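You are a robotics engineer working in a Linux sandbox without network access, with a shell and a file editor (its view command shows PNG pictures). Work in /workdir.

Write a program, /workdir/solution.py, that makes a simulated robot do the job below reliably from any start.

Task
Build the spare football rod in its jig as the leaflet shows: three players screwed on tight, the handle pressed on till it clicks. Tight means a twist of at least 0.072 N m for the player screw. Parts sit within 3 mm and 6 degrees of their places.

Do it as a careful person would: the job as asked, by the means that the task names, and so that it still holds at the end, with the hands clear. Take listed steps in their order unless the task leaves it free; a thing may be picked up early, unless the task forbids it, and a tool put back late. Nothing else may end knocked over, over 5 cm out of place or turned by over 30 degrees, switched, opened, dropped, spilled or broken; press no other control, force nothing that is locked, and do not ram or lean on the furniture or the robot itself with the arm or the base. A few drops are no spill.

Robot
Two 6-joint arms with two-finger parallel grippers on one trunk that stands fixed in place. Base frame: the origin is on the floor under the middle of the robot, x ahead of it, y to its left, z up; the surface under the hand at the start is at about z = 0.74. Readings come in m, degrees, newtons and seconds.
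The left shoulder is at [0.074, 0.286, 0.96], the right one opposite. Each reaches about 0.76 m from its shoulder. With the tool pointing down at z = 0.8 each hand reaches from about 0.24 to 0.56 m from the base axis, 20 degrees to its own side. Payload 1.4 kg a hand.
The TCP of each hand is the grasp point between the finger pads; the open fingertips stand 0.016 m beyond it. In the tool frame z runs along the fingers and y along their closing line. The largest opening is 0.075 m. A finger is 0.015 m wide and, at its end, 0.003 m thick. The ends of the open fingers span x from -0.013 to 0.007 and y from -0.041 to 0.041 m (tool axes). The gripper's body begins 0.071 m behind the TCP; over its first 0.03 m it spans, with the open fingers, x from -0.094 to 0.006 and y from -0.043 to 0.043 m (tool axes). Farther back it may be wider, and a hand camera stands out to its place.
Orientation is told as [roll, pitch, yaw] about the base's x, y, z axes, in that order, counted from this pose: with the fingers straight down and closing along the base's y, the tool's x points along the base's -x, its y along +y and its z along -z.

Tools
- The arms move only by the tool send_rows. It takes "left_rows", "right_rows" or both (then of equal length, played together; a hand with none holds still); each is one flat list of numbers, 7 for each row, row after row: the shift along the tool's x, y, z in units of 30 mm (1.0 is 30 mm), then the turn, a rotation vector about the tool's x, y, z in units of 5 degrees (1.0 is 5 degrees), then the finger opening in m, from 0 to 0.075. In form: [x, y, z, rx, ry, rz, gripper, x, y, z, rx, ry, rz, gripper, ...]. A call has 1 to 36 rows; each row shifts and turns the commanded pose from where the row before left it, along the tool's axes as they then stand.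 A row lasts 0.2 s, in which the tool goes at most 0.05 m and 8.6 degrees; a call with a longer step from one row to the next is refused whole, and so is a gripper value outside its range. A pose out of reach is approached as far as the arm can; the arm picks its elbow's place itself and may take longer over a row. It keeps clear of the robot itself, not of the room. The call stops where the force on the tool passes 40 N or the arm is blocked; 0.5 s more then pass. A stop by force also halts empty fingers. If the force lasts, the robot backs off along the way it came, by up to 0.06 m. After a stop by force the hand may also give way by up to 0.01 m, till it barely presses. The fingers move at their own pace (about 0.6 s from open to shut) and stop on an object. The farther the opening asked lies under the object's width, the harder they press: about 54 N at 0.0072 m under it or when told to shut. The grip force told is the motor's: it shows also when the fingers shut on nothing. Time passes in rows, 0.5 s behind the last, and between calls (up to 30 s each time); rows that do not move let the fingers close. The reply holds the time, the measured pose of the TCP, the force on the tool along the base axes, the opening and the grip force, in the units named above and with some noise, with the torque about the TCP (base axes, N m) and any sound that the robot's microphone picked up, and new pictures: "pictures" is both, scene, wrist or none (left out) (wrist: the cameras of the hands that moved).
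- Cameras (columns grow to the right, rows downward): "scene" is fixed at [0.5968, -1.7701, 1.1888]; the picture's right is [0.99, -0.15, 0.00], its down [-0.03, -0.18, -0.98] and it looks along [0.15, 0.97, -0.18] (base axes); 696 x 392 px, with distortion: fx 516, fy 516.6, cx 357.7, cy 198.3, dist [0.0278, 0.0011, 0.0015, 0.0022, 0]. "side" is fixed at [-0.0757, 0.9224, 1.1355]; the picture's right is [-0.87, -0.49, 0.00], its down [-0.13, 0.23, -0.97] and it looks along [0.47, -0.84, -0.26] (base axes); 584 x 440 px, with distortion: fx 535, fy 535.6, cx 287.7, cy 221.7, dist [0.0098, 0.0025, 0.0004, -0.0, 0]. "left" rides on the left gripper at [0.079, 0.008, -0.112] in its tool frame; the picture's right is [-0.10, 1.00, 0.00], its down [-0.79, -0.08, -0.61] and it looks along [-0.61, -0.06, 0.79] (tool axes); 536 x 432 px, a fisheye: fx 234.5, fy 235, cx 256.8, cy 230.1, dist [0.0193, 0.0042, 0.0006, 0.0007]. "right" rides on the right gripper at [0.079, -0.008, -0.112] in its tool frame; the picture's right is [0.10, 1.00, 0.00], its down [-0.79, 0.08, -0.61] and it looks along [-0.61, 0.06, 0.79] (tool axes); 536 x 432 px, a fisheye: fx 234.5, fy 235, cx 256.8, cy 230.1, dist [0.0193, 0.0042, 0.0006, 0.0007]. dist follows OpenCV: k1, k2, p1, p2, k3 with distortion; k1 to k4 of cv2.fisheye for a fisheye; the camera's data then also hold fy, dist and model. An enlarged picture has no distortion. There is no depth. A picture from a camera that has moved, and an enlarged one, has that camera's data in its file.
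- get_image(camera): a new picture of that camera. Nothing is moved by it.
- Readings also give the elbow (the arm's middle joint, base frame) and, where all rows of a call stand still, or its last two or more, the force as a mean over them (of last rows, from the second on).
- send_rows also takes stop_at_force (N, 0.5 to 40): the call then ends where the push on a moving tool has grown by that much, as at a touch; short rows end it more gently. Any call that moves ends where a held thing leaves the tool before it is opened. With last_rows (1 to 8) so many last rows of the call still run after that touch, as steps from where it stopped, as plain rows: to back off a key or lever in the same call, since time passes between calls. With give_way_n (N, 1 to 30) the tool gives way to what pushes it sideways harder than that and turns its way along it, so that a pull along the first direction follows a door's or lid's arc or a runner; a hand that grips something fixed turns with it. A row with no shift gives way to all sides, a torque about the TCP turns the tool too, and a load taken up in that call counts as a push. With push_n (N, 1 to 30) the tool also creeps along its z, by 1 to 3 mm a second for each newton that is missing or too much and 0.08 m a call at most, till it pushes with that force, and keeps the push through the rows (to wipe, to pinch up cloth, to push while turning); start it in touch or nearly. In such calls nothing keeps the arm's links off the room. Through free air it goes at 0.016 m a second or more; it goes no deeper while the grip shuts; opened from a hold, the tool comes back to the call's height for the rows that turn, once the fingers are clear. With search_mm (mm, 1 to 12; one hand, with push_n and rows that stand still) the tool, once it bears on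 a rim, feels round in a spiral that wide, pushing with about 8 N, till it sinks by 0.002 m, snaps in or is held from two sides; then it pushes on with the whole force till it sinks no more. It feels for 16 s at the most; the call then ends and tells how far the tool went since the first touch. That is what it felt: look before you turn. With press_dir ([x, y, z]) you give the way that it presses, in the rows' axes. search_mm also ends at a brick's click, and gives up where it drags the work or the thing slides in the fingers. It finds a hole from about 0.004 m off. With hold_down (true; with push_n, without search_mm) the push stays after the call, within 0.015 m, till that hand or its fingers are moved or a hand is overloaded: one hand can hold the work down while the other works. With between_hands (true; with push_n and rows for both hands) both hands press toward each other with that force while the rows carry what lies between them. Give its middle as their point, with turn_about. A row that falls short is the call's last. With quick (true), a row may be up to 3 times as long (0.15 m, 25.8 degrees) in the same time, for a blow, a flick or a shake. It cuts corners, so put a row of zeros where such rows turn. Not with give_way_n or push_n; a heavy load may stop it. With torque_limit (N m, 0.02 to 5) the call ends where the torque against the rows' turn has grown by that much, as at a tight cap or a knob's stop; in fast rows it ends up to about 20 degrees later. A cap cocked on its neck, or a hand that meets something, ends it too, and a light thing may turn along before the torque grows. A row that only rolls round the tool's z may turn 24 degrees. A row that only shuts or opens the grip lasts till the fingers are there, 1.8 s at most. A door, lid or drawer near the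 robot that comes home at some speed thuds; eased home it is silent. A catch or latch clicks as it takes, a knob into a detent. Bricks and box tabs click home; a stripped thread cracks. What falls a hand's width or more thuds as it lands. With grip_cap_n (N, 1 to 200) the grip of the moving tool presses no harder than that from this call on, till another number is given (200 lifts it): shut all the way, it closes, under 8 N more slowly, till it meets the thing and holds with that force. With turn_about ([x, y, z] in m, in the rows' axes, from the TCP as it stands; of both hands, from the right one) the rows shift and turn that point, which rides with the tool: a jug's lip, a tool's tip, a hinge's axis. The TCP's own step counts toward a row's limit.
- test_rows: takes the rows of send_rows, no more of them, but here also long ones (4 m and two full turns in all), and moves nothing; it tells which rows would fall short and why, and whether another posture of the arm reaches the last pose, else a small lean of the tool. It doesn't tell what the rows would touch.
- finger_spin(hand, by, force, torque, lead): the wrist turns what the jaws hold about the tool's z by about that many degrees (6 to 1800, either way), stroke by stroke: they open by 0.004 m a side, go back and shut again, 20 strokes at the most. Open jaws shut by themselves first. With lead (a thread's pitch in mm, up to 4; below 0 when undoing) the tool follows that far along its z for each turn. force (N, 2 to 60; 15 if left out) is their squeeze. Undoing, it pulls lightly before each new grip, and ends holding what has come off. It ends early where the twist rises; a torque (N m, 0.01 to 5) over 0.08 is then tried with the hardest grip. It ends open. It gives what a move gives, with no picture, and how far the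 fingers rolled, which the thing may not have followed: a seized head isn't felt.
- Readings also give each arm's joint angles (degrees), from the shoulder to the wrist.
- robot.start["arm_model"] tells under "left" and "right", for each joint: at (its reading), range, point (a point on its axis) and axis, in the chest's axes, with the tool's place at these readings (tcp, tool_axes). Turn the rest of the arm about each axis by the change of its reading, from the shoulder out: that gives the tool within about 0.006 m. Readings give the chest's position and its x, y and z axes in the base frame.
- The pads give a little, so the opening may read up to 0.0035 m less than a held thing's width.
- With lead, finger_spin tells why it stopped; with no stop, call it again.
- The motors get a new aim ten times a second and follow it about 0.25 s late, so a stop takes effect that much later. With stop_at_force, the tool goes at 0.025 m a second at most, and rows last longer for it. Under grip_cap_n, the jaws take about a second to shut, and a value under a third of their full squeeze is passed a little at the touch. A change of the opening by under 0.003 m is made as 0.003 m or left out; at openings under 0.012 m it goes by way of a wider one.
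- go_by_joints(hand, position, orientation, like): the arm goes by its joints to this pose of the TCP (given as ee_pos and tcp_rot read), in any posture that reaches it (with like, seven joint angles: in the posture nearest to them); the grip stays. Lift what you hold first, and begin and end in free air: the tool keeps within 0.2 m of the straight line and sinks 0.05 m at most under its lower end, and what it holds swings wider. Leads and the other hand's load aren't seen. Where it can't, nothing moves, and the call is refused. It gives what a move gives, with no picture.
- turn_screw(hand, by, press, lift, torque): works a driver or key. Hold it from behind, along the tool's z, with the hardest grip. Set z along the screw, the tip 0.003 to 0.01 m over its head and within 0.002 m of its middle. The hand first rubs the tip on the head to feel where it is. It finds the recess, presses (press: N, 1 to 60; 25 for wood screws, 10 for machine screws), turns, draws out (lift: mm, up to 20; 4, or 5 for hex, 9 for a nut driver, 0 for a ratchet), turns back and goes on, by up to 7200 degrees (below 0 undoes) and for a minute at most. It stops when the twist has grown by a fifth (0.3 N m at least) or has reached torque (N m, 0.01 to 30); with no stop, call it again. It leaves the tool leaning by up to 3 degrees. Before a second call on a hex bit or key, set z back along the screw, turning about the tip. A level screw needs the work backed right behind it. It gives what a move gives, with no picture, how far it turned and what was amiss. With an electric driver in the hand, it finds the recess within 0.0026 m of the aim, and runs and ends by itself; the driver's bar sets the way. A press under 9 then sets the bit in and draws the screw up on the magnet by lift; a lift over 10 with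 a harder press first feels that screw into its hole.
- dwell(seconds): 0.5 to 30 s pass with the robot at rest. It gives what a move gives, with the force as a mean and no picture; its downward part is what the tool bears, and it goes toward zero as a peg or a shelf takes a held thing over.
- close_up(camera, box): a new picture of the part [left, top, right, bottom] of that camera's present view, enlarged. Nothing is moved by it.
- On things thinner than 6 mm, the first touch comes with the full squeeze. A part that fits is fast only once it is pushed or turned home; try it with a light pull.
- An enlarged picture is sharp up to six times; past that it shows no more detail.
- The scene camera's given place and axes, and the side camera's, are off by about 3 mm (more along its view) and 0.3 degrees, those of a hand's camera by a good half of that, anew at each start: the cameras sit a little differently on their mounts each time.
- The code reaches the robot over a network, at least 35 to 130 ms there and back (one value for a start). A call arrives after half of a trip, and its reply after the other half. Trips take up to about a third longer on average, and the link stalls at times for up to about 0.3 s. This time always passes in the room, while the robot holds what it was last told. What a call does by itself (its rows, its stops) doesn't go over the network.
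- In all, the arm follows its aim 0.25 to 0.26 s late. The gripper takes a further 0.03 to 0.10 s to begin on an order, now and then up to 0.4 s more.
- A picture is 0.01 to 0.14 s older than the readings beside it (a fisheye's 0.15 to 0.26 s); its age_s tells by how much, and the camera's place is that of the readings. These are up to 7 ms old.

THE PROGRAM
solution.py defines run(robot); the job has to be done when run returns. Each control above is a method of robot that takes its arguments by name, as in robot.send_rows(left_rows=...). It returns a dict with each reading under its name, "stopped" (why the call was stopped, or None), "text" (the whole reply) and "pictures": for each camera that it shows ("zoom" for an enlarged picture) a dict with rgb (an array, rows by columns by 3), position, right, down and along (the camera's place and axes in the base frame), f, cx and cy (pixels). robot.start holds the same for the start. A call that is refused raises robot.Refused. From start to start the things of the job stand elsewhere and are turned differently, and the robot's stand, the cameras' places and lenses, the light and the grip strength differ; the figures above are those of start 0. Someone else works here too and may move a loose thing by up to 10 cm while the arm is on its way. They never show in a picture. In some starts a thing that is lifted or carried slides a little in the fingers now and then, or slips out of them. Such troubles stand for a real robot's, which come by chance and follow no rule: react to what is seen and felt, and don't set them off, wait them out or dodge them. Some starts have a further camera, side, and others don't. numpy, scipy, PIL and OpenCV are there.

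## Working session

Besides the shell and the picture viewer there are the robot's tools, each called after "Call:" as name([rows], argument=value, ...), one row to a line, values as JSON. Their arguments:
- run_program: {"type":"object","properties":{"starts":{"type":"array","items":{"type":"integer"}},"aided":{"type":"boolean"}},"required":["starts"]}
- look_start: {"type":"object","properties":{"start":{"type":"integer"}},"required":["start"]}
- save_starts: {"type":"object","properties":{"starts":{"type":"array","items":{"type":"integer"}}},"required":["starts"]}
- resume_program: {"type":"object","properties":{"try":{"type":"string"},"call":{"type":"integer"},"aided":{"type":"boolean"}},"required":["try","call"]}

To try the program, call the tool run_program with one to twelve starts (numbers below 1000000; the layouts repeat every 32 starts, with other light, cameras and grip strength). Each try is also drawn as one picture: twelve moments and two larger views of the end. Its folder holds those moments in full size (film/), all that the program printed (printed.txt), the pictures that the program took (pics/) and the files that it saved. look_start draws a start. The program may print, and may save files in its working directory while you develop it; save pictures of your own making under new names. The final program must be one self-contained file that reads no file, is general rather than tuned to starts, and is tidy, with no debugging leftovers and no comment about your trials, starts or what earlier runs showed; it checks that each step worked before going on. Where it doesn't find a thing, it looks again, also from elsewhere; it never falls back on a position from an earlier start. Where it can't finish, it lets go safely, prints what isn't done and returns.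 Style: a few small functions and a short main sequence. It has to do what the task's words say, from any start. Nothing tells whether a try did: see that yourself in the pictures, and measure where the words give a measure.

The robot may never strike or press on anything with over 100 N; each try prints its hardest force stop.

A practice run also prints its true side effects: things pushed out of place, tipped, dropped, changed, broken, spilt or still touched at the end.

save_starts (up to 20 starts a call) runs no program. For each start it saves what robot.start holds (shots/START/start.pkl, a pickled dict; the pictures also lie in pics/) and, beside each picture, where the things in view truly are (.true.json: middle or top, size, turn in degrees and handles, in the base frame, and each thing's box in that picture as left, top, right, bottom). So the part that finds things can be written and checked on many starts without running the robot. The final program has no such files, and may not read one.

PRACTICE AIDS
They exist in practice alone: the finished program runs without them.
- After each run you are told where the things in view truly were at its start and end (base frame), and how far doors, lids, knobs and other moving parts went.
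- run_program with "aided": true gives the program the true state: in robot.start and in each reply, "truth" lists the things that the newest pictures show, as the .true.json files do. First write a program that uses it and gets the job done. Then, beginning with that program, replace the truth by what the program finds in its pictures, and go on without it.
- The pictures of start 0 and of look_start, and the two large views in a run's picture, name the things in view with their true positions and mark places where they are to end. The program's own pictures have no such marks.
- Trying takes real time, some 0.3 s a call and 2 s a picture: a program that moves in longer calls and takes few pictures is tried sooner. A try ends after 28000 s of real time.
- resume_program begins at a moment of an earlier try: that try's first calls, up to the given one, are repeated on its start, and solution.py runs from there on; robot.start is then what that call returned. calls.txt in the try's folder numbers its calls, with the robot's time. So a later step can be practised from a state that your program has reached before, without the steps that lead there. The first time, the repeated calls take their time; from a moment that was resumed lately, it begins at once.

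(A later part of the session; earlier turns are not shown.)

View /tmp/a.png

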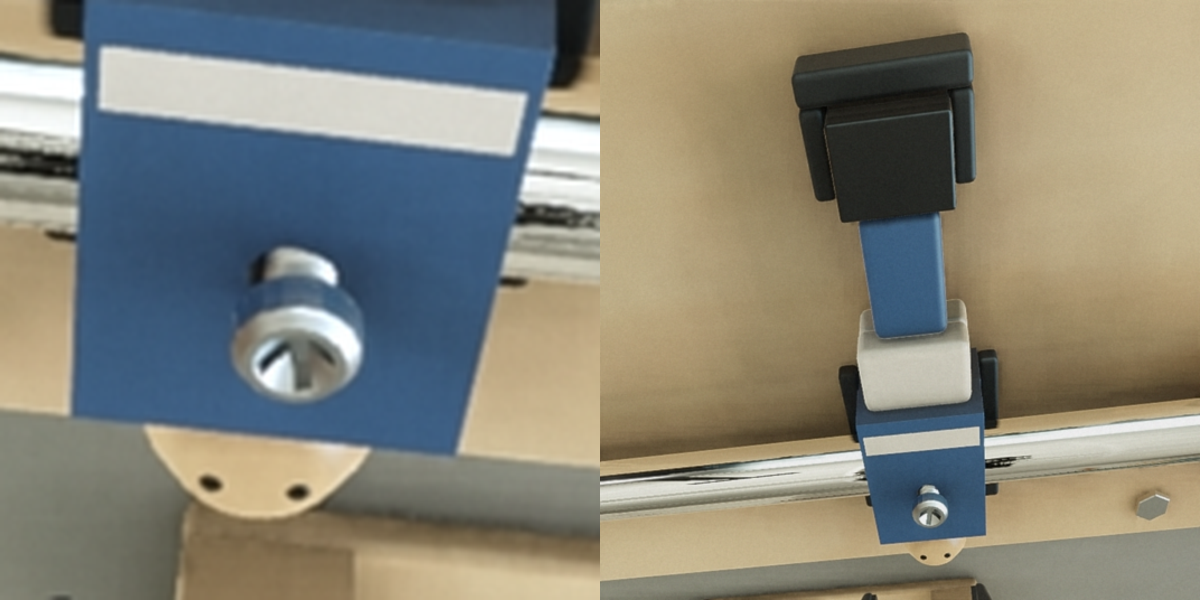

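```bash
cd /workdir; cat src/e_bench.py src/f_find.py
```

```text
# ---------------------------------------------------------------- the bench and the ways over it

ABOVE, LEFT, RIGHT, NEARSIDE = (0, -15), (-70, 20), (70, 20), (0, 25)


class Thing:
    def __init__(self, shape, T):
        self.shape, self.T, self.placed, self.turned, self.troubles, self.shunned = shape, T, False, 0, 0, []

    def __iter__(self):
        return iter((self.shape, self.T))

    def boxes(self):
        return [apply(self.T, list(itertools.product(*solid.T))) for solid in self.shape.solids]

    def skin(self):
        return np.vstack([grid(*solid, 0.012) for solid in self.shape.solids])


class Relief:
    """How high things stand over each mm of the table, with three widths of margin."""
    CORNER, SIZE = np.array([-0.45, -0.85]), np.array([900, 1700])

    def __init__(self, things):
        top = np.full(self.SIZE, TABLE - 1.5 * MM, np.float32)
        for box in sorted((box for thing in things for box in thing.boxes()), key=lambda box: box[:, 2].max()):
            cv2.fillConvexPoly(top, cv2.convexHull(self.cell(box)[:, ::-1].astype(np.int32)), box[:, 2].max())
        self.tight, self.easy, self.wide = (cv2.dilate(top, np.ones((n, n), np.uint8)) for n in (2, 7, 25))
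        self.wide += 6 * MM

    def cell(self, points):
        return np.clip((points[..., :2] - self.CORNER) / MM + 0.5, 0, self.SIZE - 1).astype(int)

    def room(self, heights, points):
        """How far each set of points stays above the things."""
        cell = self.cell(points)
        return (points[..., 2] - heights[cell[..., 0], cell[..., 1]]).min(-1)

    def admits(self, arm, q, opening, heights, load=None, margin=0):
        """Whether each of these readings is in reach and clear; the fingertips and their load keep over `heights`."""
        fine = arm.reaches(q)
        tool, chain = arm.at(q[fine]), frames(q[fine] + arm.error[OFFSET])
        opening, margin = (np.broadcast_to(value, fine.shape)[fine] for value in (opening, margin))
        over_shanks = self.easy if heights is self.tight else self.wide
        parts = [(over, finger(side, opening[:, None, None], part)) for over, part in ((heights, BLADE), (over_shanks, SHANK)) for side in (1, -1)]
        parts += [(self.wide, WRIST)] + ([] if load is None else [(heights, load)])
        room = [self.room(over, apply(tool, part)) for over, part in parts]
        room += [self.room(self.wide, apply(link, part) + arm.error[BASE]) for link, part in zip(chain[2:], (FOREARM, WRIST_MOTOR))]
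        fine[fine] = np.min(room, 0) > margin
        return fine


class Bench:
    """The two arms and all that is known to be on the table."""

    def __init__(self, robot):
        self.arms = [Arm(robot, 'left'), Arm(robot, 'right')]
        self.things, self.doubtful, self.done, self.busy, self.surveys = [], [], set(), None, 0
        self.sides, self.rng = [ABOVE, RIGHT, LEFT, NEARSIDE], np.random.default_rng(0)
        self.jig, self.unseen = self.add(JIG, np.eye(4)), self.add(UNSEEN, shift(z=TABLE))

    def add(self, shape, T):
        self.things.append(Thing(shape, T))
        return self.things[-1]

    def all(self, shape):
        return [thing for thing in self.things if thing.shape is shape]

    def loose(self, shape):
        return [thing for thing in self.all(shape) if not thing.placed]

    def lacks(self, shape):
        return len(self.all(shape)) < (3 if shape in (BACK, FRONT, SCREW) else 1)

    def but(self, *skip):
        return [thing for thing in self.things if thing not in skip]

    def travel(self, arm, *goals):
        """Takes the arm to the first of these readings to which there is a clear way; the other arm makes room."""
        for other in self.arms:
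            if other is not arm and not other.parked:
                self.park(other)
        self.route(arm, goals)
        arm.parked = False

    def park(self, arm):
        self.route(arm, [np.array([55 * arm.side, 0, 105, 75, 0, 0.0])])
        arm.parked = True

    def route(self, arm, goals):
        relief, up = Relief(self.but(arm.held)), np.array([0, -1, 0, 0.5, 0, 0])
        load = apply(arm.hold, arm.held.skin()) if arm.held else None
        for _, goal, size in itertools.product(range(3), goals, (0, 2, 4, 7, 11, 16, 24, 34)):
            detours = size * (up + 0.45 * self.rng.normal(size=(24, 2, 6)) * (np.arange(24) > 0)[:, None, None])
            for detour in detours[:1 if size == 0 else None]:
                corners = [arm.q, *(detour + [arm.q, goal]), goal]
                way = np.vstack([np.linspace(a, b, int(np.abs((b - a) / STRIDE).max()) + 2)[1:] for a, b in zip(corners, corners[1:])])
                out = np.minimum(*(apart(forward(way), forward(q))[0] for q in (arm.q, goal)))
                middle, margin = out > 0.02, np.clip(0.4 * (out - 0.03), 0, 0.022)
                if (relief.admits(arm, way[middle], arm.width, relief.wide, load, margin[middle]).all()
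                        and relief.admits(arm, way[:-1][~middle[:-1]][1:], arm.width, relief.tight, load).all()):
                    with contextlib.suppress(OutOfReach):
                        return arm.follow(np.vstack([way[1:-1:2], goal]))
                    break
        raise Trouble('no clear way was found')

    def fix(self, arm, view):
        return arm.fix(view, self.but(self.jig, self.unseen))

    def look_at(self, point, distance, radius, side=ABOVE, arms=None):
        """An enlarged view round a point, from as near as an arm gets to that `side`: the hand's yaw and tilt."""
        relief, best = Relief(self.things), []
        for farther, arm in itertools.product((0, 0.05, 0.11), arms or self.arms):
            bearing = np.degrees(np.arctan2(*(point - arm.error[BASE])[1::-1]))
            yaw, tilt = (a.ravel() for a in np.meshgrid(np.arange(-90, 91, 15.0), np.arange(-20, 51, 5.0)))
            hands = hand_at(np.zeros(3), bearing + yaw, tilt)
            sight = apply(hands, CAMERA + np.linspace(0, distance + farther, 60)[:, None] * unit((-0.27, 0, 1)))
            hands, sight = pose(p=point - sight[:, -1]) @ hands, sight + point - sight[:, -1:]
            q = arm.joints(hands)
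            cost = np.abs(tilt - side[1]) + 0.15 * np.abs(yaw - side[0]) + 8 * arm.parked + 500 * farther
            sight = np.where(sight[..., 2:] > point[2] + 0.018, sight, sight[:, :1])
            for heights in (relief.tight, relief.easy, relief.wide - 6 * MM):
                cost += np.clip(-3000 * relief.room(heights, sight), 0, 25)
            cost += 1000 * ~(relief.admits(arm, q, arm.width, relief.wide) & (spare(q) > 4))
            best.append((cost.min(), q[np.argsort(cost)[:min(8, np.sum(cost < 1000))]], arm))
        cost, q, arm = min(best, key=lambda b: b[0])
        if cost > 1000:
            raise Trouble('no arm can look there')
        self.travel(arm, *q)
        view = arm.look(round_about(point, radius))
        self.fix(arm, view)
        return view


# ---------------------------------------------------------------- finding things

def find_jig(arm, view):
    """Matches a plan of the board, light wood with dark nests, for each likely error of the camera's axes."""
    step, eye = 3 * MM, view.eye
    corner = np.array([-0.105, -0.25])
    x, y = np.meshgrid(np.arange(corner[0], 0.065, step), np.arange(corner[1], 0.305, step), indexing='ij')
    board = np.full(x.shape, 0.4, np.float32)
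    for (low, high), shade in [(JIG.solids[-2], 1)] + [(solid, 0) for solid in JIG.dark]:
        board[(x > low[0] - MM) & (x < high[0] + MM) & (y > low[1] - MM) & (y < high[1] + MM)] = shade
    board -= cv2.GaussianBlur(board, (0, 0), 8)
    best = []
    for angles in itertools.product((-5, -2.5, 0, 2.5, 5), (-5, -2.5, 0, 2.5, 5), (-8, -4, 0, 4, 8)):
        view.eye = pose(Rotation.from_euler('xyz', angles, degrees=True).as_matrix() @ eye[:3, :3], eye[:3, 3])
        points, colour, seen = view.plan(corner - (0.15, 0.25), (0.2, 0.55), BOARD + 4 * MM, step)
        wood = np.log(np.maximum(colour[..., 0] - 0.5 * colour[..., 2], 0) + 20)
        weight = cv2.GaussianBlur(seen * np.float32(1), (0, 0), 8) + 1e-3
        wood = (wood - cv2.GaussianBlur(wood * seen, (0, 0), 8) / weight) * seen
        match = cv2.matchTemplate(wood.astype(np.float32), board, cv2.TM_CCOEFF_NORMED)
        off = np.linalg.norm(points[:match.shape[0], :match.shape[1], :2] - corner, axis=-1)
        match[off > 0.07 + 3 * arm.unsure[0, 0] ** 0.5] = -1
        place = points[np.unravel_index(match.argmax(), match.shape)][:2] - corner
        best.append((match.max(), eye @ inv(view.eye) @ shift(*place)))
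    view.eye = eye
    return any(arm.fix(view, guess=guess, unsure=doubt(4, 1.5)) for _, guess in sorted(best, key=lambda b: -b[0])[:3])


def ramp(value, low, high):
    return np.clip((value - low) / (high - low), 0, 1)


def marks(view):
    """How blue, wooden, orange, red and rough each pixel is."""
    size = max(1.0, view.lens['f'] * -view.eye[2, 2] / (view.eye[2, 3] - TABLE) / 1900)
    log = np.log(cv2.GaussianBlur(view.rgb, (0, 0), 0.8 * size ** 0.5) + 12)
    warm, green, light = log[..., 0] - log[..., 2], log[..., 1] - (log[..., 0] + log[..., 2]) / 2, log.mean(-1)
    grey = (np.abs(warm) < 0.2) & (np.abs(green) < 0.1) & (light > np.median(light) - 0.4)
    warm, green, light = (value - np.median(value[grey]) for value in (warm, green, light))
    rough = cv2.GaussianBlur(np.abs(light - cv2.GaussianBlur(light, (0, 0), 2 * size ** 0.5)), (0, 0), 1.5 * size)
    rough = ramp(rough - 2 * np.median(rough), 0.01 / size, 0.055 / size)
    red = ramp(-green, 0.15, 0.3)
    return dict(blue=ramp(-warm, 0.3, 0.55), wood=ramp(warm, 0.07, 0.16) * (1 - red), orange=ramp(warm, 0.45, 0.65) * (1 - red),
                red=red, rough=cv2.morphologyEx(rough, cv2.MORPH_CLOSE, np.ones((int(4 * size) | 1,) * 2)))


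def lying(height, pitch=0):
    return shift(z=TABLE + height * MM) @ turn(Y, pitch)


# For each kind: how it lies on the table, the heights at which it is sought, and the patches
# (mark, from x, to x, half width, weight) of its look from above; later patches are painted over earlier ones.
HALF_LOOK = [('blue', -85, 30, 24, -0.7), ('blue', -22, 17, 15, 1), ('blue', -61, -37, 8, 1)]
ROD_LOOK = [('rough', -345, 285, 14, -0.5), ('rough', -330, 270, 8, 1), ('red', -285, -275, 8, 20)]
LOOKS = {
    BACK: (lying(14), (11,), HALF_LOOK),
    FRONT: (lying(0), (11,), HALF_LOOK),
    HANDLE: (lying(15.5), (16,), [('orange', -62, 62, 27, -0.7), ('orange', -50, 50, 15, 1)]),
    SCREWDRIVER: (lying(15), (18,), [('red', -60, 65, 24, -0.3), ('red', -48, -26, 15, 1), ('red', 34, 54, 10, 1), ('rough', 62, 150, 3, 1)]),
    SCREW_BLOCK: (lying(20), (20,), [('wood', -30, 30, 60, -0.4), ('wood', -20, 20, 50, 1), ('rough', -23, 23, 53, 3), ('rough', -17, 17, 47, 0)]),
    TOOL_BLOCK: (lying(70), (0, 70), [('wood', -62, 62, 45, -0.7), ('wood', -52, 52, 35, 1), ('red', -40, 52, 30, 1)]),
    RESTING_ROD: (lying(22), (22,), ROD_LOOK),
    LOOSE_ROD: (lying(8), (8,), ROD_LOOK),
    LEAFLET: (lying(0), (2,), [('rough', -14, 0, 210, -0.5), ('rough', -2, 3, 210, 1)]),
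    SCREW: (shift(x=-15 * MM) @ lying(4.8, 4.35), (3.5,), [('rough', *patch) for patch in (
        (-21, 22, 11, -0.8), (-21, 22, 8, -0.5), (-21, 22, 6.5, -0.3), (-18, 19, 5, 0),
        (-29, -19, 5, -1), (20, 30, 5, -1), (-15, 16, 3.5, 1), (-15.5, -10, 5.5, 1))]),
}
ROUGHLY = {BACK: doubt((3, 3, 1.5), (1, 1, 5)), FRONT: doubt((3, 3, 1.5), (1, 1, 5)), HANDLE: doubt((3, 3, 1.5), (10, 1, 5)),
           SCREW: doubt((1, 1.2, 0.1), (0.1, 0.1, 6), shift(x=-15 * MM))}


def plan_of(views, mark, low, high, heights, step, hidden, floor=TABLE):
    """The mean of a mark over the views, as seen from above; what the `hidden` things cover is left out."""
    x, y = np.meshgrid(np.arange(low[0], high[0], step), np.arange(low[1], high[1], step), indexing='ij')
    total, weight = np.zeros(x.shape), np.full(x.shape, 0.01)
    for view in views:
        view.marks = view.marks or marks(view)
        bare = view.without(hidden, floor)
        pixels = [view.project(np.stack([x, y, np.full(x.shape, floor + z * MM)], -1)) for z in heights]
        aside = (x - view.eye[0, 3]) ** 2 + (y - view.eye[1, 3]) ** 2
        seen = np.all([bare.sees(p) for p in pixels], 0) / (aside + 0.01) ** 2
        total += seen * np.min([sample(view.marks[mark], p) for p in pixels], 0)
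        weight += seen
    near, far = (BOARD_NEAR, BOARD_FAR) if floor == BOARD else (NEAR, FAR + 0.1 * X[:2])
    return (total / weight * (x > near[0]) * (x < far[0]) * (y > near[1]) * (y < far[1])).astype(np.float32)


def spot(views, shape, low, high, hidden=(), headings=range(0, 360, 8), step=1.5 * MM, count=1, floor=TABLE):
    """The likeliest places of a thing on the floor between two corners, with their scores (1 is a full match)."""
    origin, heights, patches = LOOKS[shape]
    corners = np.array([(x, y, 0) for _, a, b, w, _ in patches for x in (a, b) for y in (w, -w)]) * MM
    reach = np.ceil(np.abs(apply(turn(Z, list(headings)), corners)).max((0, 1))[:2] / step).astype(int)
    plans = {mark: plan_of(views, mark, low - reach * step, high + reach * step, heights, step, hidden, floor) for mark in {p[0] for p in patches}}
    cells = np.stack(np.meshgrid(*(np.arange(-n, n + 1) * step / MM for n in reach), indexing='ij'), -1)
    best = way = -1.0
    for angle in headings:
        x, y = np.moveaxis(cells @ turn(Z, angle)[:2, :2], -1, 0)
        paint = {mark: np.zeros(x.shape, np.float32) for mark in plans}
        for mark, a, b, w, weight in patches:
            paint[mark] += (weight - paint[mark]) * np.clip(0.5 + np.minimum(np.minimum(x - a, b - x), w - np.abs(y)) * MM / step, 0, 1)
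        full = sum(p[p > 0].sum() for p in paint.values())
        score = sum(cv2.matchTemplate(plans[mark], paint[mark], cv2.TM_CCORR) for mark in plans) / full
        way, best = np.where(score > best, angle, way), np.maximum(score, best)
    found = []
    for _ in range(count):
        cell = np.unravel_index(best.argmax(), best.shape)
        place = shift(*(low + np.array(cell) * step), floor - TABLE) @ turn(Z, way[cell])
        found.append((best[cell], place @ origin))
        taken = (apply(place, corners)[:, 1::-1] - low[::-1]) / step
        cv2.fillConvexPoly(best, cv2.convexHull(taken.astype(np.int32)), -1)
    return found


def calibrate(bench):
    """Finds the jig, and lets each arm learn its errors from several views of it."""
    left, right = bench.arms
    if not find_jig(left, left.look()):
        raise Trouble('the jig was not found')
    right.error[BASE] = left.error[BASE] + np.subtract(SHOULDERS['right'], SHOULDERS['left'])
    right.unsure[BASE, BASE] = left.unsure[BASE, BASE] + np.eye(3) * 0.006 ** 2
    find_jig(right, right.look())
    for arm in bench.arms:
        arm.find_fingers()
        for y, side in ((0.19, ABOVE), (0.05, RIGHT), (0.15, LEFT), (0.1, ABOVE)):
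            bench.look_at(np.array([-0.02, arm.side * y, BOARD]), 0.22, 0.12, side, [arm])
        arm.find_fingers()


def refine(bench, view, thing, unsure, least=0.5):
    """Fits a thing's outline near where it is thought to be; says whether enough of it is there."""
    T, share, _ = fit(view, thing.shape, thing.T, unsure, bench.but(thing, bench.unseen))
    note('refine', view, thing, T, share)
    if share > least:
        thing.T = T
    return share > least


def shows_bore(bench, view, handle, T):
    """Whether the end that a handle at T turns to x has the bore, which is shaded unevenly; None if it is hidden."""
    face = apply(T, 50 * MM * X + np.arange(1, 10)[:, None, None] * MM * turn(X, np.arange(0, 360, 10.0))[:, :3, 1])
    pixels = view.project(face)
    if unit(view.eye[:3, 3] - face[0, 0]) @ T[:3, 0] > 0.3 and view.without(bench.but(handle, bench.unseen)).sees(pixels).all():
        light = np.log(sample(cv2.GaussianBlur(view.rgb, (0, 0), 1), pixels).mean(-1) + 12)
        note('bore', np.ptp(np.percentile(light, (8, 92))))
        return bool(np.ptp(np.percentile(light, (8, 92))) > 0.3)


def find_bore(bench, handle):
    """Looks at an end of the handle to learn which way round it lies; if neither shows, that is seen later."""
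    for side, way in itertools.product((ABOVE, LEFT, RIGHT, NEARSIDE), (0, 180)):
        with contextlib.suppress(Trouble):
            view = bench.look_at(apply(handle.T @ turn(Z, way), 0.09 * X), 0.17, 0.07, side)
            found = refine(bench, view, handle, doubt((3, 3, 1.5), (10, 1, 3)))
            bore = shows_bore(bench, view, handle, handle.T @ turn(Z, way)) if found else None
            if bore is not None:
                handle.T = handle.T @ turn(Z, way + 180 * (not bore))
                return


def find_near(bench, view, thing, radius, turned=180, others=()):
    """Seeks a thing within the radius of where it was, on the table or the board; gives its score, or 0."""
    place, small = thing.T @ inv(LOOKS[thing.shape][0]), thing.shape is SCREW
    hidden = bench.but(thing, bench.unseen) + list(others)
    floors = [(TABLE, NEAR - 0.01, FAR), (BOARD, BOARD_NEAR, BOARD_FAR)][::-1 if place[2, 3] > 0.02 else 1]
    for floor, low, high in floors[:1 if radius < 0.05 else 2]:
        low, high = np.maximum(place[:2, 3] - radius, low), np.minimum(place[:2, 3] + radius, high)
        headings = heading(place) + np.arange(-turned, turned + 1, 4 if small else 8)
        if (high > low + 2 * MM).all():
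            (score, T), = spot([view], thing.shape, low, high, hidden, headings, (0.5 if small else 1.5) * MM, 1, floor)
            note('near', view, thing, T, score)
            dull = small and floor == TABLE and score > 0.33 and fit(view, SCREW, T, ROUGHLY[SCREW], hidden)[1] > 0.62
            if dull or score > (0.5 if turned > 90 else 0.4):
                thing.T = T @ turn(Z, 180 * (thing.shape is HANDLE and T[:3, 0] @ thing.T[:3, 0] < 0))
                return score * (refine(bench, view, thing, ROUGHLY[thing.shape]) or small)
    return 0


def find_halves(bench, views):
    """A front has a light stripe where a back is blue."""
    for score, T in spot(views, BACK, NEAR, FAR, bench.things, count=6):
        stripe = apply(T, -16 * MM * X)[:2]
        front = plan_of(views, 'blue', stripe - 2 * MM, stripe + 3 * MM, (13,), MM, ()).mean() < 0.75
        shape, T = (FRONT, T @ shift(z=-14 * MM)) if front else (BACK, T)
        if score > 0.45 and bench.lacks(shape):
            bench.add(shape, T)


def find_fixture(bench, views, shape, places, unsure):
    """Of some likely places of a thing, takes the one where most of its outline shows in the three best views."""
    found = []
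    for _, T in places:
        best = sorted(views, key=lambda view: len(outline(view, shape, T, bench.things)[0]))[-3:]
        fits = [fit(view, shape, T, unsure, bench.things)[:2] for view in best]
        found.append((np.mean([share for _, share in fits]), max(fits[::-1], key=lambda f: f[1])[0]))
    share, T = max(found, key=lambda f: f[0])
    note('block', place_text(T), share)
    if share > (0.6 if shape is RESTING_ROD else 0.75) - 0.1 * bench.surveys:
        return bench.add(shape, T)


def find_rod(bench, views):
    """Finds the rod in its rest, and the leaflet behind it."""
    places = spot(views, RESTING_ROD, np.array([0.05, -0.15]), np.array([0.25, 0.25]), bench.things, np.arange(75, 105, 0.5), count=4)
    rod = find_fixture(bench, views, RESTING_ROD, places, doubt((10, 10, 1), (0.5, 0.5, 1.5)))
    if rod and bench.lacks(LEAFLET):
        (_, T), = spot(views, LEAFLET, np.array([rod.T[0, 3] + 0.025, -0.2]), np.array([0.3, 0.16]), bench.things, range(-16, 17))
        bench.add(LEAFLET, T)


def fit_through(views, shape, T, unsure, others):
    """Fits an outline in one view after the other; gives the mean share that was found, and the pose."""
    shares = []
    for view in views * 2:
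        T, share, information = fit(view, shape, T, unsure, others)
        unsure = np.linalg.inv(np.linalg.inv(unsure) + information / 16) + doubt(0.7, 0.1)
        shares.append(share)
    note('through', place_text(T), np.round(shares, 2))
    return np.mean(shares[len(views):]), T


def shows_hole(bench, view, rod):
    return refine(bench, view, rod, doubt((2, 0.3, 0.3), (4, 0.05, 0.05)), least=0.7)


def find_roll(bench, rod):
    """Learns how far a rod has rolled. What it mirrors runs along it in streaks, and only a hole breaks them."""
    outward, broken = turn(X, np.arange(-90, 270, 3.0))[:, :3, 2], 0
    skin = apply(rod.T, 8 * MM * outward[:, None] + np.arange(-9, 9.1, 0.5)[:, None] * MM * X)
    for side in (NEARSIDE, RIGHT, ABOVE):
        view = bench.look_at(rod.T[:3, 3], 0.16, 0.05, side)
        facing = outward @ rod.T[:3, :3].T @ unit(view.eye[:3, 3] - rod.T[:3, 3]) > 0.1
        steps = np.abs(np.diff(sample(view.rgb, view.project(skin)), axis=1)).sum(-1)
        broken += facing[:, None] * (ramp(steps, 20, 90) - 0.12)
    broken = sum(np.roll(broken[:60] + broken[60:], step, (0, 1)) for step in itertools.product(range(-6, 7), repeat=2))
    row, column = np.unravel_index(broken.argmax(), broken.shape)
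    note('roll', 3 * row - 90, column / 2 - 8.75, broken.max())
    rod.T = rod.T @ shift(x=(column / 2 - 8.75) * MM) @ turn(X, 3 * row - 90)
    shows_hole(bench, view, rod)


def is_on_table(T):
    return T[2, 3] < TABLE + 10.5 * MM


def find_loose_rod(bench, rod):
    """Finds the rod after it has left the hand: on the table, in its rest, in the grooves or on the halves."""
    spots = ((-0.25, ABOVE), (-0.25, NEARSIDE), (-0.25, RIGHT), (0, ABOVE), (0.2, ABOVE), (0.2, NEARSIDE))
    views = [bench.look_at(np.array([0.05, y, BOARD]), 0.3, 0.16, side) for y, side in spots]
    places = [T for floor in (TABLE, -30 * MM, -8 * MM, 0) for _, T in
              spot(views, LOOSE_ROD, np.array([-0.15, -0.1]), np.array([0.25, 0.2]), (), np.arange(80, 100, 0.5), floor=floor)]
    share, T = max((fit_through(views, LOOSE_ROD, T, doubt(4, (0.1, 1, 1)), bench.but(rod)) for T in places), key=lambda f: f[0])
    if share < 0.45:
        raise Trouble('the rod was not found')
    if is_on_table(T):
        flat = shift(*T[:2, 3]) @ turn(Z, heading(T)) @ lying(8)
        T = fit(views[3], LOOSE_ROD, flat, doubt((1, 3, 0.1), (0.1, 0.01, 0.3)), bench.but(rod))[0]
    rod.T = T
    find_roll(bench, rod)


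def find_block(bench, views, shape):
    places = [place for headings in ((0,), (90,), range(0, 180, 3)) for place in spot(views, shape, NEAR, FAR, bench.things, headings, count=3)]
    find_fixture(bench, views, shape, places, doubt((10, 10, 1), (0.5, 0.5, 5)))


def find_screws(bench, views):
    """Looks closely at each place that may hold a screw, and keeps the likeliest; a doubtful one counts for less."""
    wanted, found = 3 - len(bench.all(SCREW)), []
    for rough, T in spot(views, SCREW, NEAR, FAR, bench.things, step=MM, count=8):
        screw = Thing(SCREW, T)
        if rough > 0.25 and sum(score > 0.7 for score, _ in found) < wanted:
            with contextlib.suppress(Trouble):
                view = bench.look_at(apply(T, 15 * MM * X), 0.2, 0.055)
                score = find_near(bench, view, screw, 0.02, others=[other for _, other in found])
                if score:
                    doubtful = any(apart(screw.T, place)[0] < 0.03 for place in bench.doubtful)
                    found.append((score - 0.3 * doubtful, screw))
    bench.things += [screw for _, screw in sorted(found, key=lambda f: -f[0])[:wanted]]


def find_on_board(bench):
    """Looks the jig's board over for parts that have fallen on it."""
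    for y in NESTS:
        view = bench.look_at(np.array([-0.02, y, BOARD]), 0.25, 0.12, bench.sides[0])
        for shape in filter(bench.lacks, (BACK, FRONT, HANDLE, SCREW)):
            thing = Thing(shape, shift(-0.02, y, BOARD - TABLE) @ LOOKS[shape][0])
            if find_near(bench, view, thing, 0.11):
                bench.things.append(thing)


def survey(bench):
    """Looks the table over, each time from another side, and adds what it shows beyond the things that are known."""
    tiles = ((-.16, -.55), (.02, -.58), (.06, -.45), (-.16, -.35), (-.02, -.33), (.15, -.35), (.15, -.15), (-.16, -.15),
             (-.16, .05), (.15, .05), (.15, .25), (-.16, .25), (-.16, .42), (.06, .42))
    views = [bench.look_at(np.array([x, y, TABLE]), 0.3, 0.125, bench.sides[0]) for x, y in tiles]
    bench.sides, bench.surveys = bench.sides[1:] + bench.sides[:1], bench.surveys + 1
    bench.things = bench.but(bench.unseen)
    if bench.lacks(RESTING_ROD) and bench.lacks(ROD):
        find_rod(bench, views)
    find_halves(bench, views)
    for shape in filter(bench.lacks, (HANDLE, SCREWDRIVER)):
        (score, T), = spot(views, shape, NEAR, FAR, bench.things, range(0, 360, 3))
        if score > 0.5:
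            bench.add(shape, T)
    for shape in filter(bench.lacks, (TOOL_BLOCK, SCREW_BLOCK)):
        find_block(bench, views, shape)
    if any(map(bench.lacks, (LEAFLET, TOOL_BLOCK, SCREW_BLOCK))):
        bench.things.append(bench.unseen)
        raise Trouble("the leaflet or a tool's block was not found")
    find_screws(bench, views)
```

```bash
cd /workdir; cat dev/h.py dev/t_push.py dev/ed.py; grep -n "SCREW" src/c_shapes.py; sed -n '/^def screw/,/^def /p' src/c_shapes.py; grep -n "def look" -A22 src/d_arm.py
```

```text
exec(open('/tmp/core.py').read()); exec(open('/workdir/dev/tools.py').read())
exec(open('/workdir/dev/h.py').read())
import time as _t
cases = [('039_start19', 232, -299, 89, 0), ('039_start19', 183.3, -221, 65, 0), ('039_start19', 199.6, -226, 88.6, 0), ('039_start15', 165, -79, -142, 0), ('039_start14', -101, -141, -110.5, 0), ('039_start17', 64.5, -41, 75, 0), ('039_start15', 187, -63, -142, 0)] + pickle.load(open('/tmp/bad1.pkl', 'rb'))[:9]
for run, x, y, h, r in cases[int(sys.argv[1])::2]:
    b = state(run, 12); b.things = [t for t in b.things if t.shape is not SCREW or t.placed]
    s = b.add(SCREW, shift(x*MM, y*MM) @ turn(Z, h) @ LOOKS[SCREW][0]); text = ''; t0 = _t.time(); g = GRIPS[SCREW]
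    for _ in range(7):
        rl = Relief(b.but(s)); cost = awkwardness(b, rl, SCREW, s.T); text += ' [%.0f]' % cost
        if cost <= 19: break
        push = plan_push(b, s)
        if not push: text += ' NO PUSH'; break
        a, start, way = push
        s.T = pose(p=PUSH * way) @ s.T; text += ' %s %s %.0f;' % (a.hand[0], Rotation.from_matrix((start @ inv(pose(DOWN)))[:3, :3]).as_euler('yxz', degrees=True).round(), np.degrees(np.arctan2(way[1], way[0])))
    print(run[9:], '%4.0f %4.0f %4.0f r%.2f' % (x, y, h, r), '%.0fs' % (_t.time() - t0), text, flush=True)
def sub(path, old, new):
    s=open(path).read(); assert s.count(old)==1,(path,old,s.count(old)); open(path,'w').write(s.replace(old,new))
def between_(path, a, b, new):
    s=open(path).read(); i=s.index(a); j=s.index(b,i); open(path,'w').write(s[:i]+new+s[j:])
143:JIG, BACK, FRONT, HANDLE, SCREW = jig_shape(), half_shape(-1), half_shape(1), handle_shape(), screw_shape()
147:SCREW_BLOCK = block_shape(((-20, -50, -20), (20, 50, 0)))
150:SCREWDRIVER = block_shape(((-50, -17, -15), (55, 17, 17)), ((55, -7, -15), (160, 7, 4)))
def screw_shape():
    """A screw, from the top of its head, with the tip to x."""
    shape = Shape(1)
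    shape.tube((1, 0, 0), (4, 0, 0), 4.45, ANY, 0.5)
    shape.tube((4.5, 0, 0), (30.3, 0, 0), 2.4, ANY, 0.7)
    for x, radius, normal, tone in ((0, 3.4, -X, ANY), (4, 4.45, X, ANY), (31, 1.85, X, STEEL)):
        shape.ring((x, 0, 0), radius, normal, tone, 24)
    shape.solid((0.3, -3.3, -3.3), (3.9, 3.3, 3.3))
    shape.solid((4, -1.8, -1.8), (30.8, 1.8, 1.8))
    return shape


def block_shape(*boxes, tone=WARM):
213:    def look(self, points=None, margin=12):
214-        """The camera's whole picture, or an enlarged one of these points."""
215-        time.sleep(0.25)
216-        if points is None:
217-            picture = self.call('get_image', camera=self.hand)['pictures'][self.hand]
218-        else:
219-            size = np.array(self.lens['rgb'].shape[1::-1])
220-            pixels = np.clip(project(self.lens, apply(inv(self.camera(self.error)), points)), 0, size)
221-            half = np.clip(np.ptp(pixels, axis=0).max() / 2 + margin, 40, 150)
222-            middle = np.clip((pixels.min(0) + pixels.max(0)) / 2, half * 0.8, size - half * 0.8)
223-            box = np.clip([middle - half, middle + half], 0, size).astype(int).ravel().tolist()
224-            picture = self.call('close_up', camera=self.hand, box=box)['pictures']['zoom']
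225-        aside = pose((self.told @ self.seat)[:3, :3].T @ camera_axes(picture))
226-        view = View(picture, self.camera(self.error) @ aside)
227-        view.aside, margin = aside, int(picture['f'] / 90) + 1
228-        for side, k in itertools.product((1, -1), (0, 4, 8, 12)):
229-            view.cover(apply(self.tool, finger(side, self.width)[k:k + 8]), margin)
230-        view.cover(apply(self.tool, PALM), margin)
231-        return view
232-
233-    def fix(self, view, others=(), shape=JIG, guess=np.eye(4), unsure=None):
234-        """Finds the jig in the view and learns from it where the tool is; says whether that worked."""
235-        unsure = 2 * self.doubt_of(np.eye(4)) if unsure is None else unsure
```

```bash
cd /workdir; ./build.sh; cp dev/final_v9.py solution.py; ls runs/056_start147/pics | grep png | sort -n | tail -42 | tr '\n' ' '; cd runs/056_start147/pics;  python3 /workdir/mont.py /tmp/a.png 4 0.55 $(ls | grep png | sort -n | tail -12); cd /workdir; sed -n 1,60p dev/tools.py; sed -n 125,179p src/c_shapes.py
```

```text
745_zoom.png 748_zoom.png 751_zoom.png 754_zoom.png 757_zoom.png 762_zoom.png 765_zoom.png 768_zoom.png 771_zoom.png 774_zoom.png 777_zoom.png 780_zoom.png 783_zoom.png 786_zoom.png 794_zoom.png 797_zoom.png 800_zoom.png 803_zoom.png 806_zoom.png 813_zoom.png 816_zoom.png 819_zoom.png 822_zoom.png 825_zoom.png 830_zoom.png 833_zoom.png 836_zoom.png 839_zoom.png 842_zoom.png 845_zoom.png 848_zoom.png 851_zoom.png 856_zoom.png 859_zoom.png 862_zoom.png 865_zoom.png 868_zoom.png 871_zoom.png 878_zoom.png 881_zoom.png 884_zoom.png 887_zoom.png import pickle, glob, sys
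from PIL import Image
np.set_printoptions(precision=3, suppress=True, linewidth=200)
def draw(view, items, scale=1, text=''):
    im = cv2.resize(view.lens['rgb'], None, fx=scale, fy=scale, interpolation=cv2.INTER_CUBIC)
    im[cv2.resize(view.free, im.shape[1::-1], interpolation=cv2.INTER_NEAREST) == 0, 2] //= 2
    for it in items:
        P, uv, n, tone = outline(view, *it)
        for u, t in zip(uv, tone):
            cv2.circle(im, tuple(int(x) for x in ((u + 0.5) * scale - 0.5) * 16), 12, (255, 0, 0) if t.any() else (0, 255, 0), -1, cv2.LINE_AA, 4)
    cv2.putText(im, text, (5, 18), 0, 0.55, (255, 255, 0), 2)
    return im
def sheet(ims, out, cols=2, scale=1):
    if scale != 1: ims = [cv2.resize(i, None, fx=scale, fy=scale, interpolation=cv2.INTER_AREA) for i in ims]
    h = max(i.shape[0] for i in ims); w = max(i.shape[1] for i in ims)
    M = np.zeros((h * ((len(ims) + cols - 1) // cols), w * cols, 3), np.uint8)
    for k, i in enumerate(ims): M[k // cols * h:k // cols * h + i.shape[0], k % cols * w:k % cols * w + i.shape[1]] = i
    Image.fromarray(M).save(out)
def mm(T):
    d = untwist(T); return np.r_[d[:3] * 1000, np.degrees(d[3:])].round(1)
COL = [(200,0,0),(0,150,0),(0,0,220),(200,140,0),(160,0,160),(0,160,160),(0,0,0)]
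def plot(series, title='', size=(430, 300), xs=None):
    im = np.full((size[1], size[0], 3), 255, np.uint8)
    lo = min(np.nanmin(s) for s in series); hi = max(np.nanmax(s) for s in series) + 1e-9
    xs = xs if xs is not None else [np.arange(len(s)) for s in series]
    x0 = min(np.min(x) for x in xs); x1 = max(np.max(x) for x in xs) + 1e-9
    f = lambda x, y: np.c_[40 + (np.asarray(x) - x0) / (x1 - x0) * (size[0] - 50), size[1] - 15 - (np.asarray(y) - lo) / (hi - lo) * (size[1] - 35)].astype(np.int32)
    for v in np.linspace(lo, hi, 6):
        p = f([x0, x1], [v, v]); cv2.line(im, tuple(map(int, p[0])), tuple(map(int, p[1])), (220,) * 3); cv2.putText(im, '%.2f' % v, (0, int(p[0, 1])), 0, 0.35, (0, 0, 0))
    for k, (x, s) in enumerate(zip(xs, series)):
        cv2.polylines(im, [f(x, s)], False, COL[k % 7], 1, cv2.LINE_AA)
    cv2.putText(im, title + '  x:%.1f..%.1f' % (x0, x1), (60, 12), 0, 0.45, (0, 0, 0)); return im
def load(run, numbers=None):
    out = pickle.load(open(f'/workdir/runs/{run}/log.pkl', 'rb'))
    pics = sorted((p for p in glob.glob(f'/workdir/runs/{run}/pics/*.png') if '/000_' not in p), key=lambda p: int(p.split('/')[-1].split('_')[0]))
    if out and 'pic' in out[-1] and 0 < len(pics) - out[-1]['pic'] - 1 < 3 and len(open(f'/workdir/runs/{run}/notes.txt').readline().split('STEP 0')) == 1: pics = pics[len(pics) - out[-1]['pic'] - 1:]
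    for k, r in enumerate(out):
        if numbers is not None and k not in numbers: continue
        if 'pic' in r:
            r['lens']['rgb'] = np.array(Image.open(pics[r['pic']]).convert('RGB'))
            v = View(r['lens'], r['eye']); v.free = cv2.imdecode(r['free'], 0)
        else:
            v = View(r['lens'], r['eye']); v.free = np.unpackbits(r['free'])[:v.free.size].reshape(v.free.shape)
        r['view'] = v
    return out
def bundle(make, par, free, obs, rounds=4):
    """obs: [view, T, others]"""
    for it in range(rounds):
        shape = make(par); H = np.zeros((len(free),) * 2); g = np.zeros(len(free)); ss = nn = 0
        shapes = [make({**par, k: par[k] + 1e-6}) for k in free]
        for o in obs:
            o[1], share, _ = fit(o[0], shape, o[1], doubt(3, 3), o[2], rough=False)
            if share < 0.35: continue
            P, uv, n, tone = outline(o[0], shape, o[1], o[2])
            off, st = peaks(o[0], uv, n, tone, 5)
            w = st * np.exp(-0.5 * (off / (2.5 if it < rounds / 2 else 1.2)) ** 2); w /= w.sum(1, keepdims=True) + .15
            r = (w * off).sum(1) / (w.sum(1) + 1e-9); w = w.sum(1)
            Jp = np.einsum('ni,nij->nj', n, motion(o[0], o[1], P, uv))
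            us = [outline(o[0], s, o[1], o[2])[1] for s in shapes]
            if any(len(u) != len(uv) for u in us): print('skip'); continue
def block_shape(*boxes, tone=WARM):
    shape = Shape(4)
    for low, high in boxes:
        shape.box(low, high, 0, tone)
    return shape


def tips_shape(opening):
    """The fingertips as the hand's own camera sees them."""
    shape = Shape(1)
    for side in (1, -1):
        y = side * opening / MM / 2
        shape.edge((6, y + side * 3, 14), (6, y + side * 6.5, -10), X, side * Y, 0, DARK)
        shape.edge((6, y + side * 0.5, 16), (6, y + side * 2.5, 16), X, Z, 0, DARK, 0.25)
        shape.edge((-8, y, 13), (-30, y, -9), -side * Y, Z - X, 0, DARK)
    return shape


JIG, BACK, FRONT, HANDLE, SCREW = jig_shape(), half_shape(-1), half_shape(1), handle_shape(), screw_shape()
ROD_HOME = turn(Z, 90)
ROD, ROD_END, ROD_REST = rod_shape(), end_shape(), rest_shape(Shape())
RESTING_ROD, LOOSE_ROD = rest_shape(rod_shape()), tube_shape(rod_shape())
SCREW_BLOCK = block_shape(((-20, -50, -20), (20, 50, 0)))
TOOL_BLOCK = block_shape(((-52, -35, -70), (52, 35, 0)))
TOOL_BLOCK.solid((-23, -23, 0), (23, 23, 162))
SCREWDRIVER = block_shape(((-50, -17, -15), (55, 17, 17)), ((55, -7, -15), (160, 7, 4)))
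HANDLE_ROOM = block_shape(((-80, -55, -15), (80, 55, 15)))
LEAFLET = block_shape(*(((20 * k, -222, 0), (200, 222, 35 * k + 25)) for k in range(8)))
UNSEEN = block_shape(((-300, -750, 0), (250, 650, 40)), ((230, -750, 0), (400, 650, 270)), ((0, -560, 0), (130, -400, 235)))
FINGER = np.array([(x, y, z) for z, back, thick in ((16, -6, 3), (-12, -34, 6.5), (-35, -63, 15), (-44, -94, 19), (-71, -94, 30))
                   for x in (6, back) for y in (0, thick)]) * MM
PALM = np.array(list(itertools.product((-94, 6), (-62, 62), (-71, -130)))) * MM
CAMERA = np.array([79, 0, -112]) * MM


def grid(low, high, step):
    """Points on the faces of a box."""
    points = np.array(list(itertools.product(*(np.linspace(a, b, int(np.ceil((b - a) / step)) + 1) for a, b in zip(low, high)))))
    return points[(np.isclose(points, low) | np.isclose(points, high)).any(1)]


def finger_skin(heights):
    back, thick = (np.interp(-np.array(heights) * MM, -FINGER[3::4, 2], FINGER[3::4, k]) for k in (0, 1))
    return np.array([(x, y, z * MM) for z, b, t in zip(heights, back, thick) for x in np.linspace(6 * MM, b, 4) for y in (0, t)])


BLADE, SHANK = finger_skin((16, 13, 10, 6, 2, -3, -8, -14)), finger_skin((-21, -28, -35, -40, -44, -55, -66))
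WRIST = np.vstack([grid((-0.094, -0.048, -0.105), (0.006, 0.048, -0.071), 0.034), grid((-0.08, -0.038, -0.2), (-0.008, 0.038, -0.13), 0.038),
                   CAMERA + grid((-0.012, -0.02, -0.012), (0.012, 0.02, 0.012), 0.024), CAMERA - (0.04, 0, 0)])
FOREARM = grid((-0.095, -0.039, 0.07), (-0.025, 0.039, 0.28), 0.04)
WRIST_MOTOR = grid((-0.1, -0.033, 0.04), (0.038, 0.033, 0.11), 0.047)


def finger(side, opening, points=FINGER):
    return (points + opening / 2 * Y) * (1, side, 1)
```

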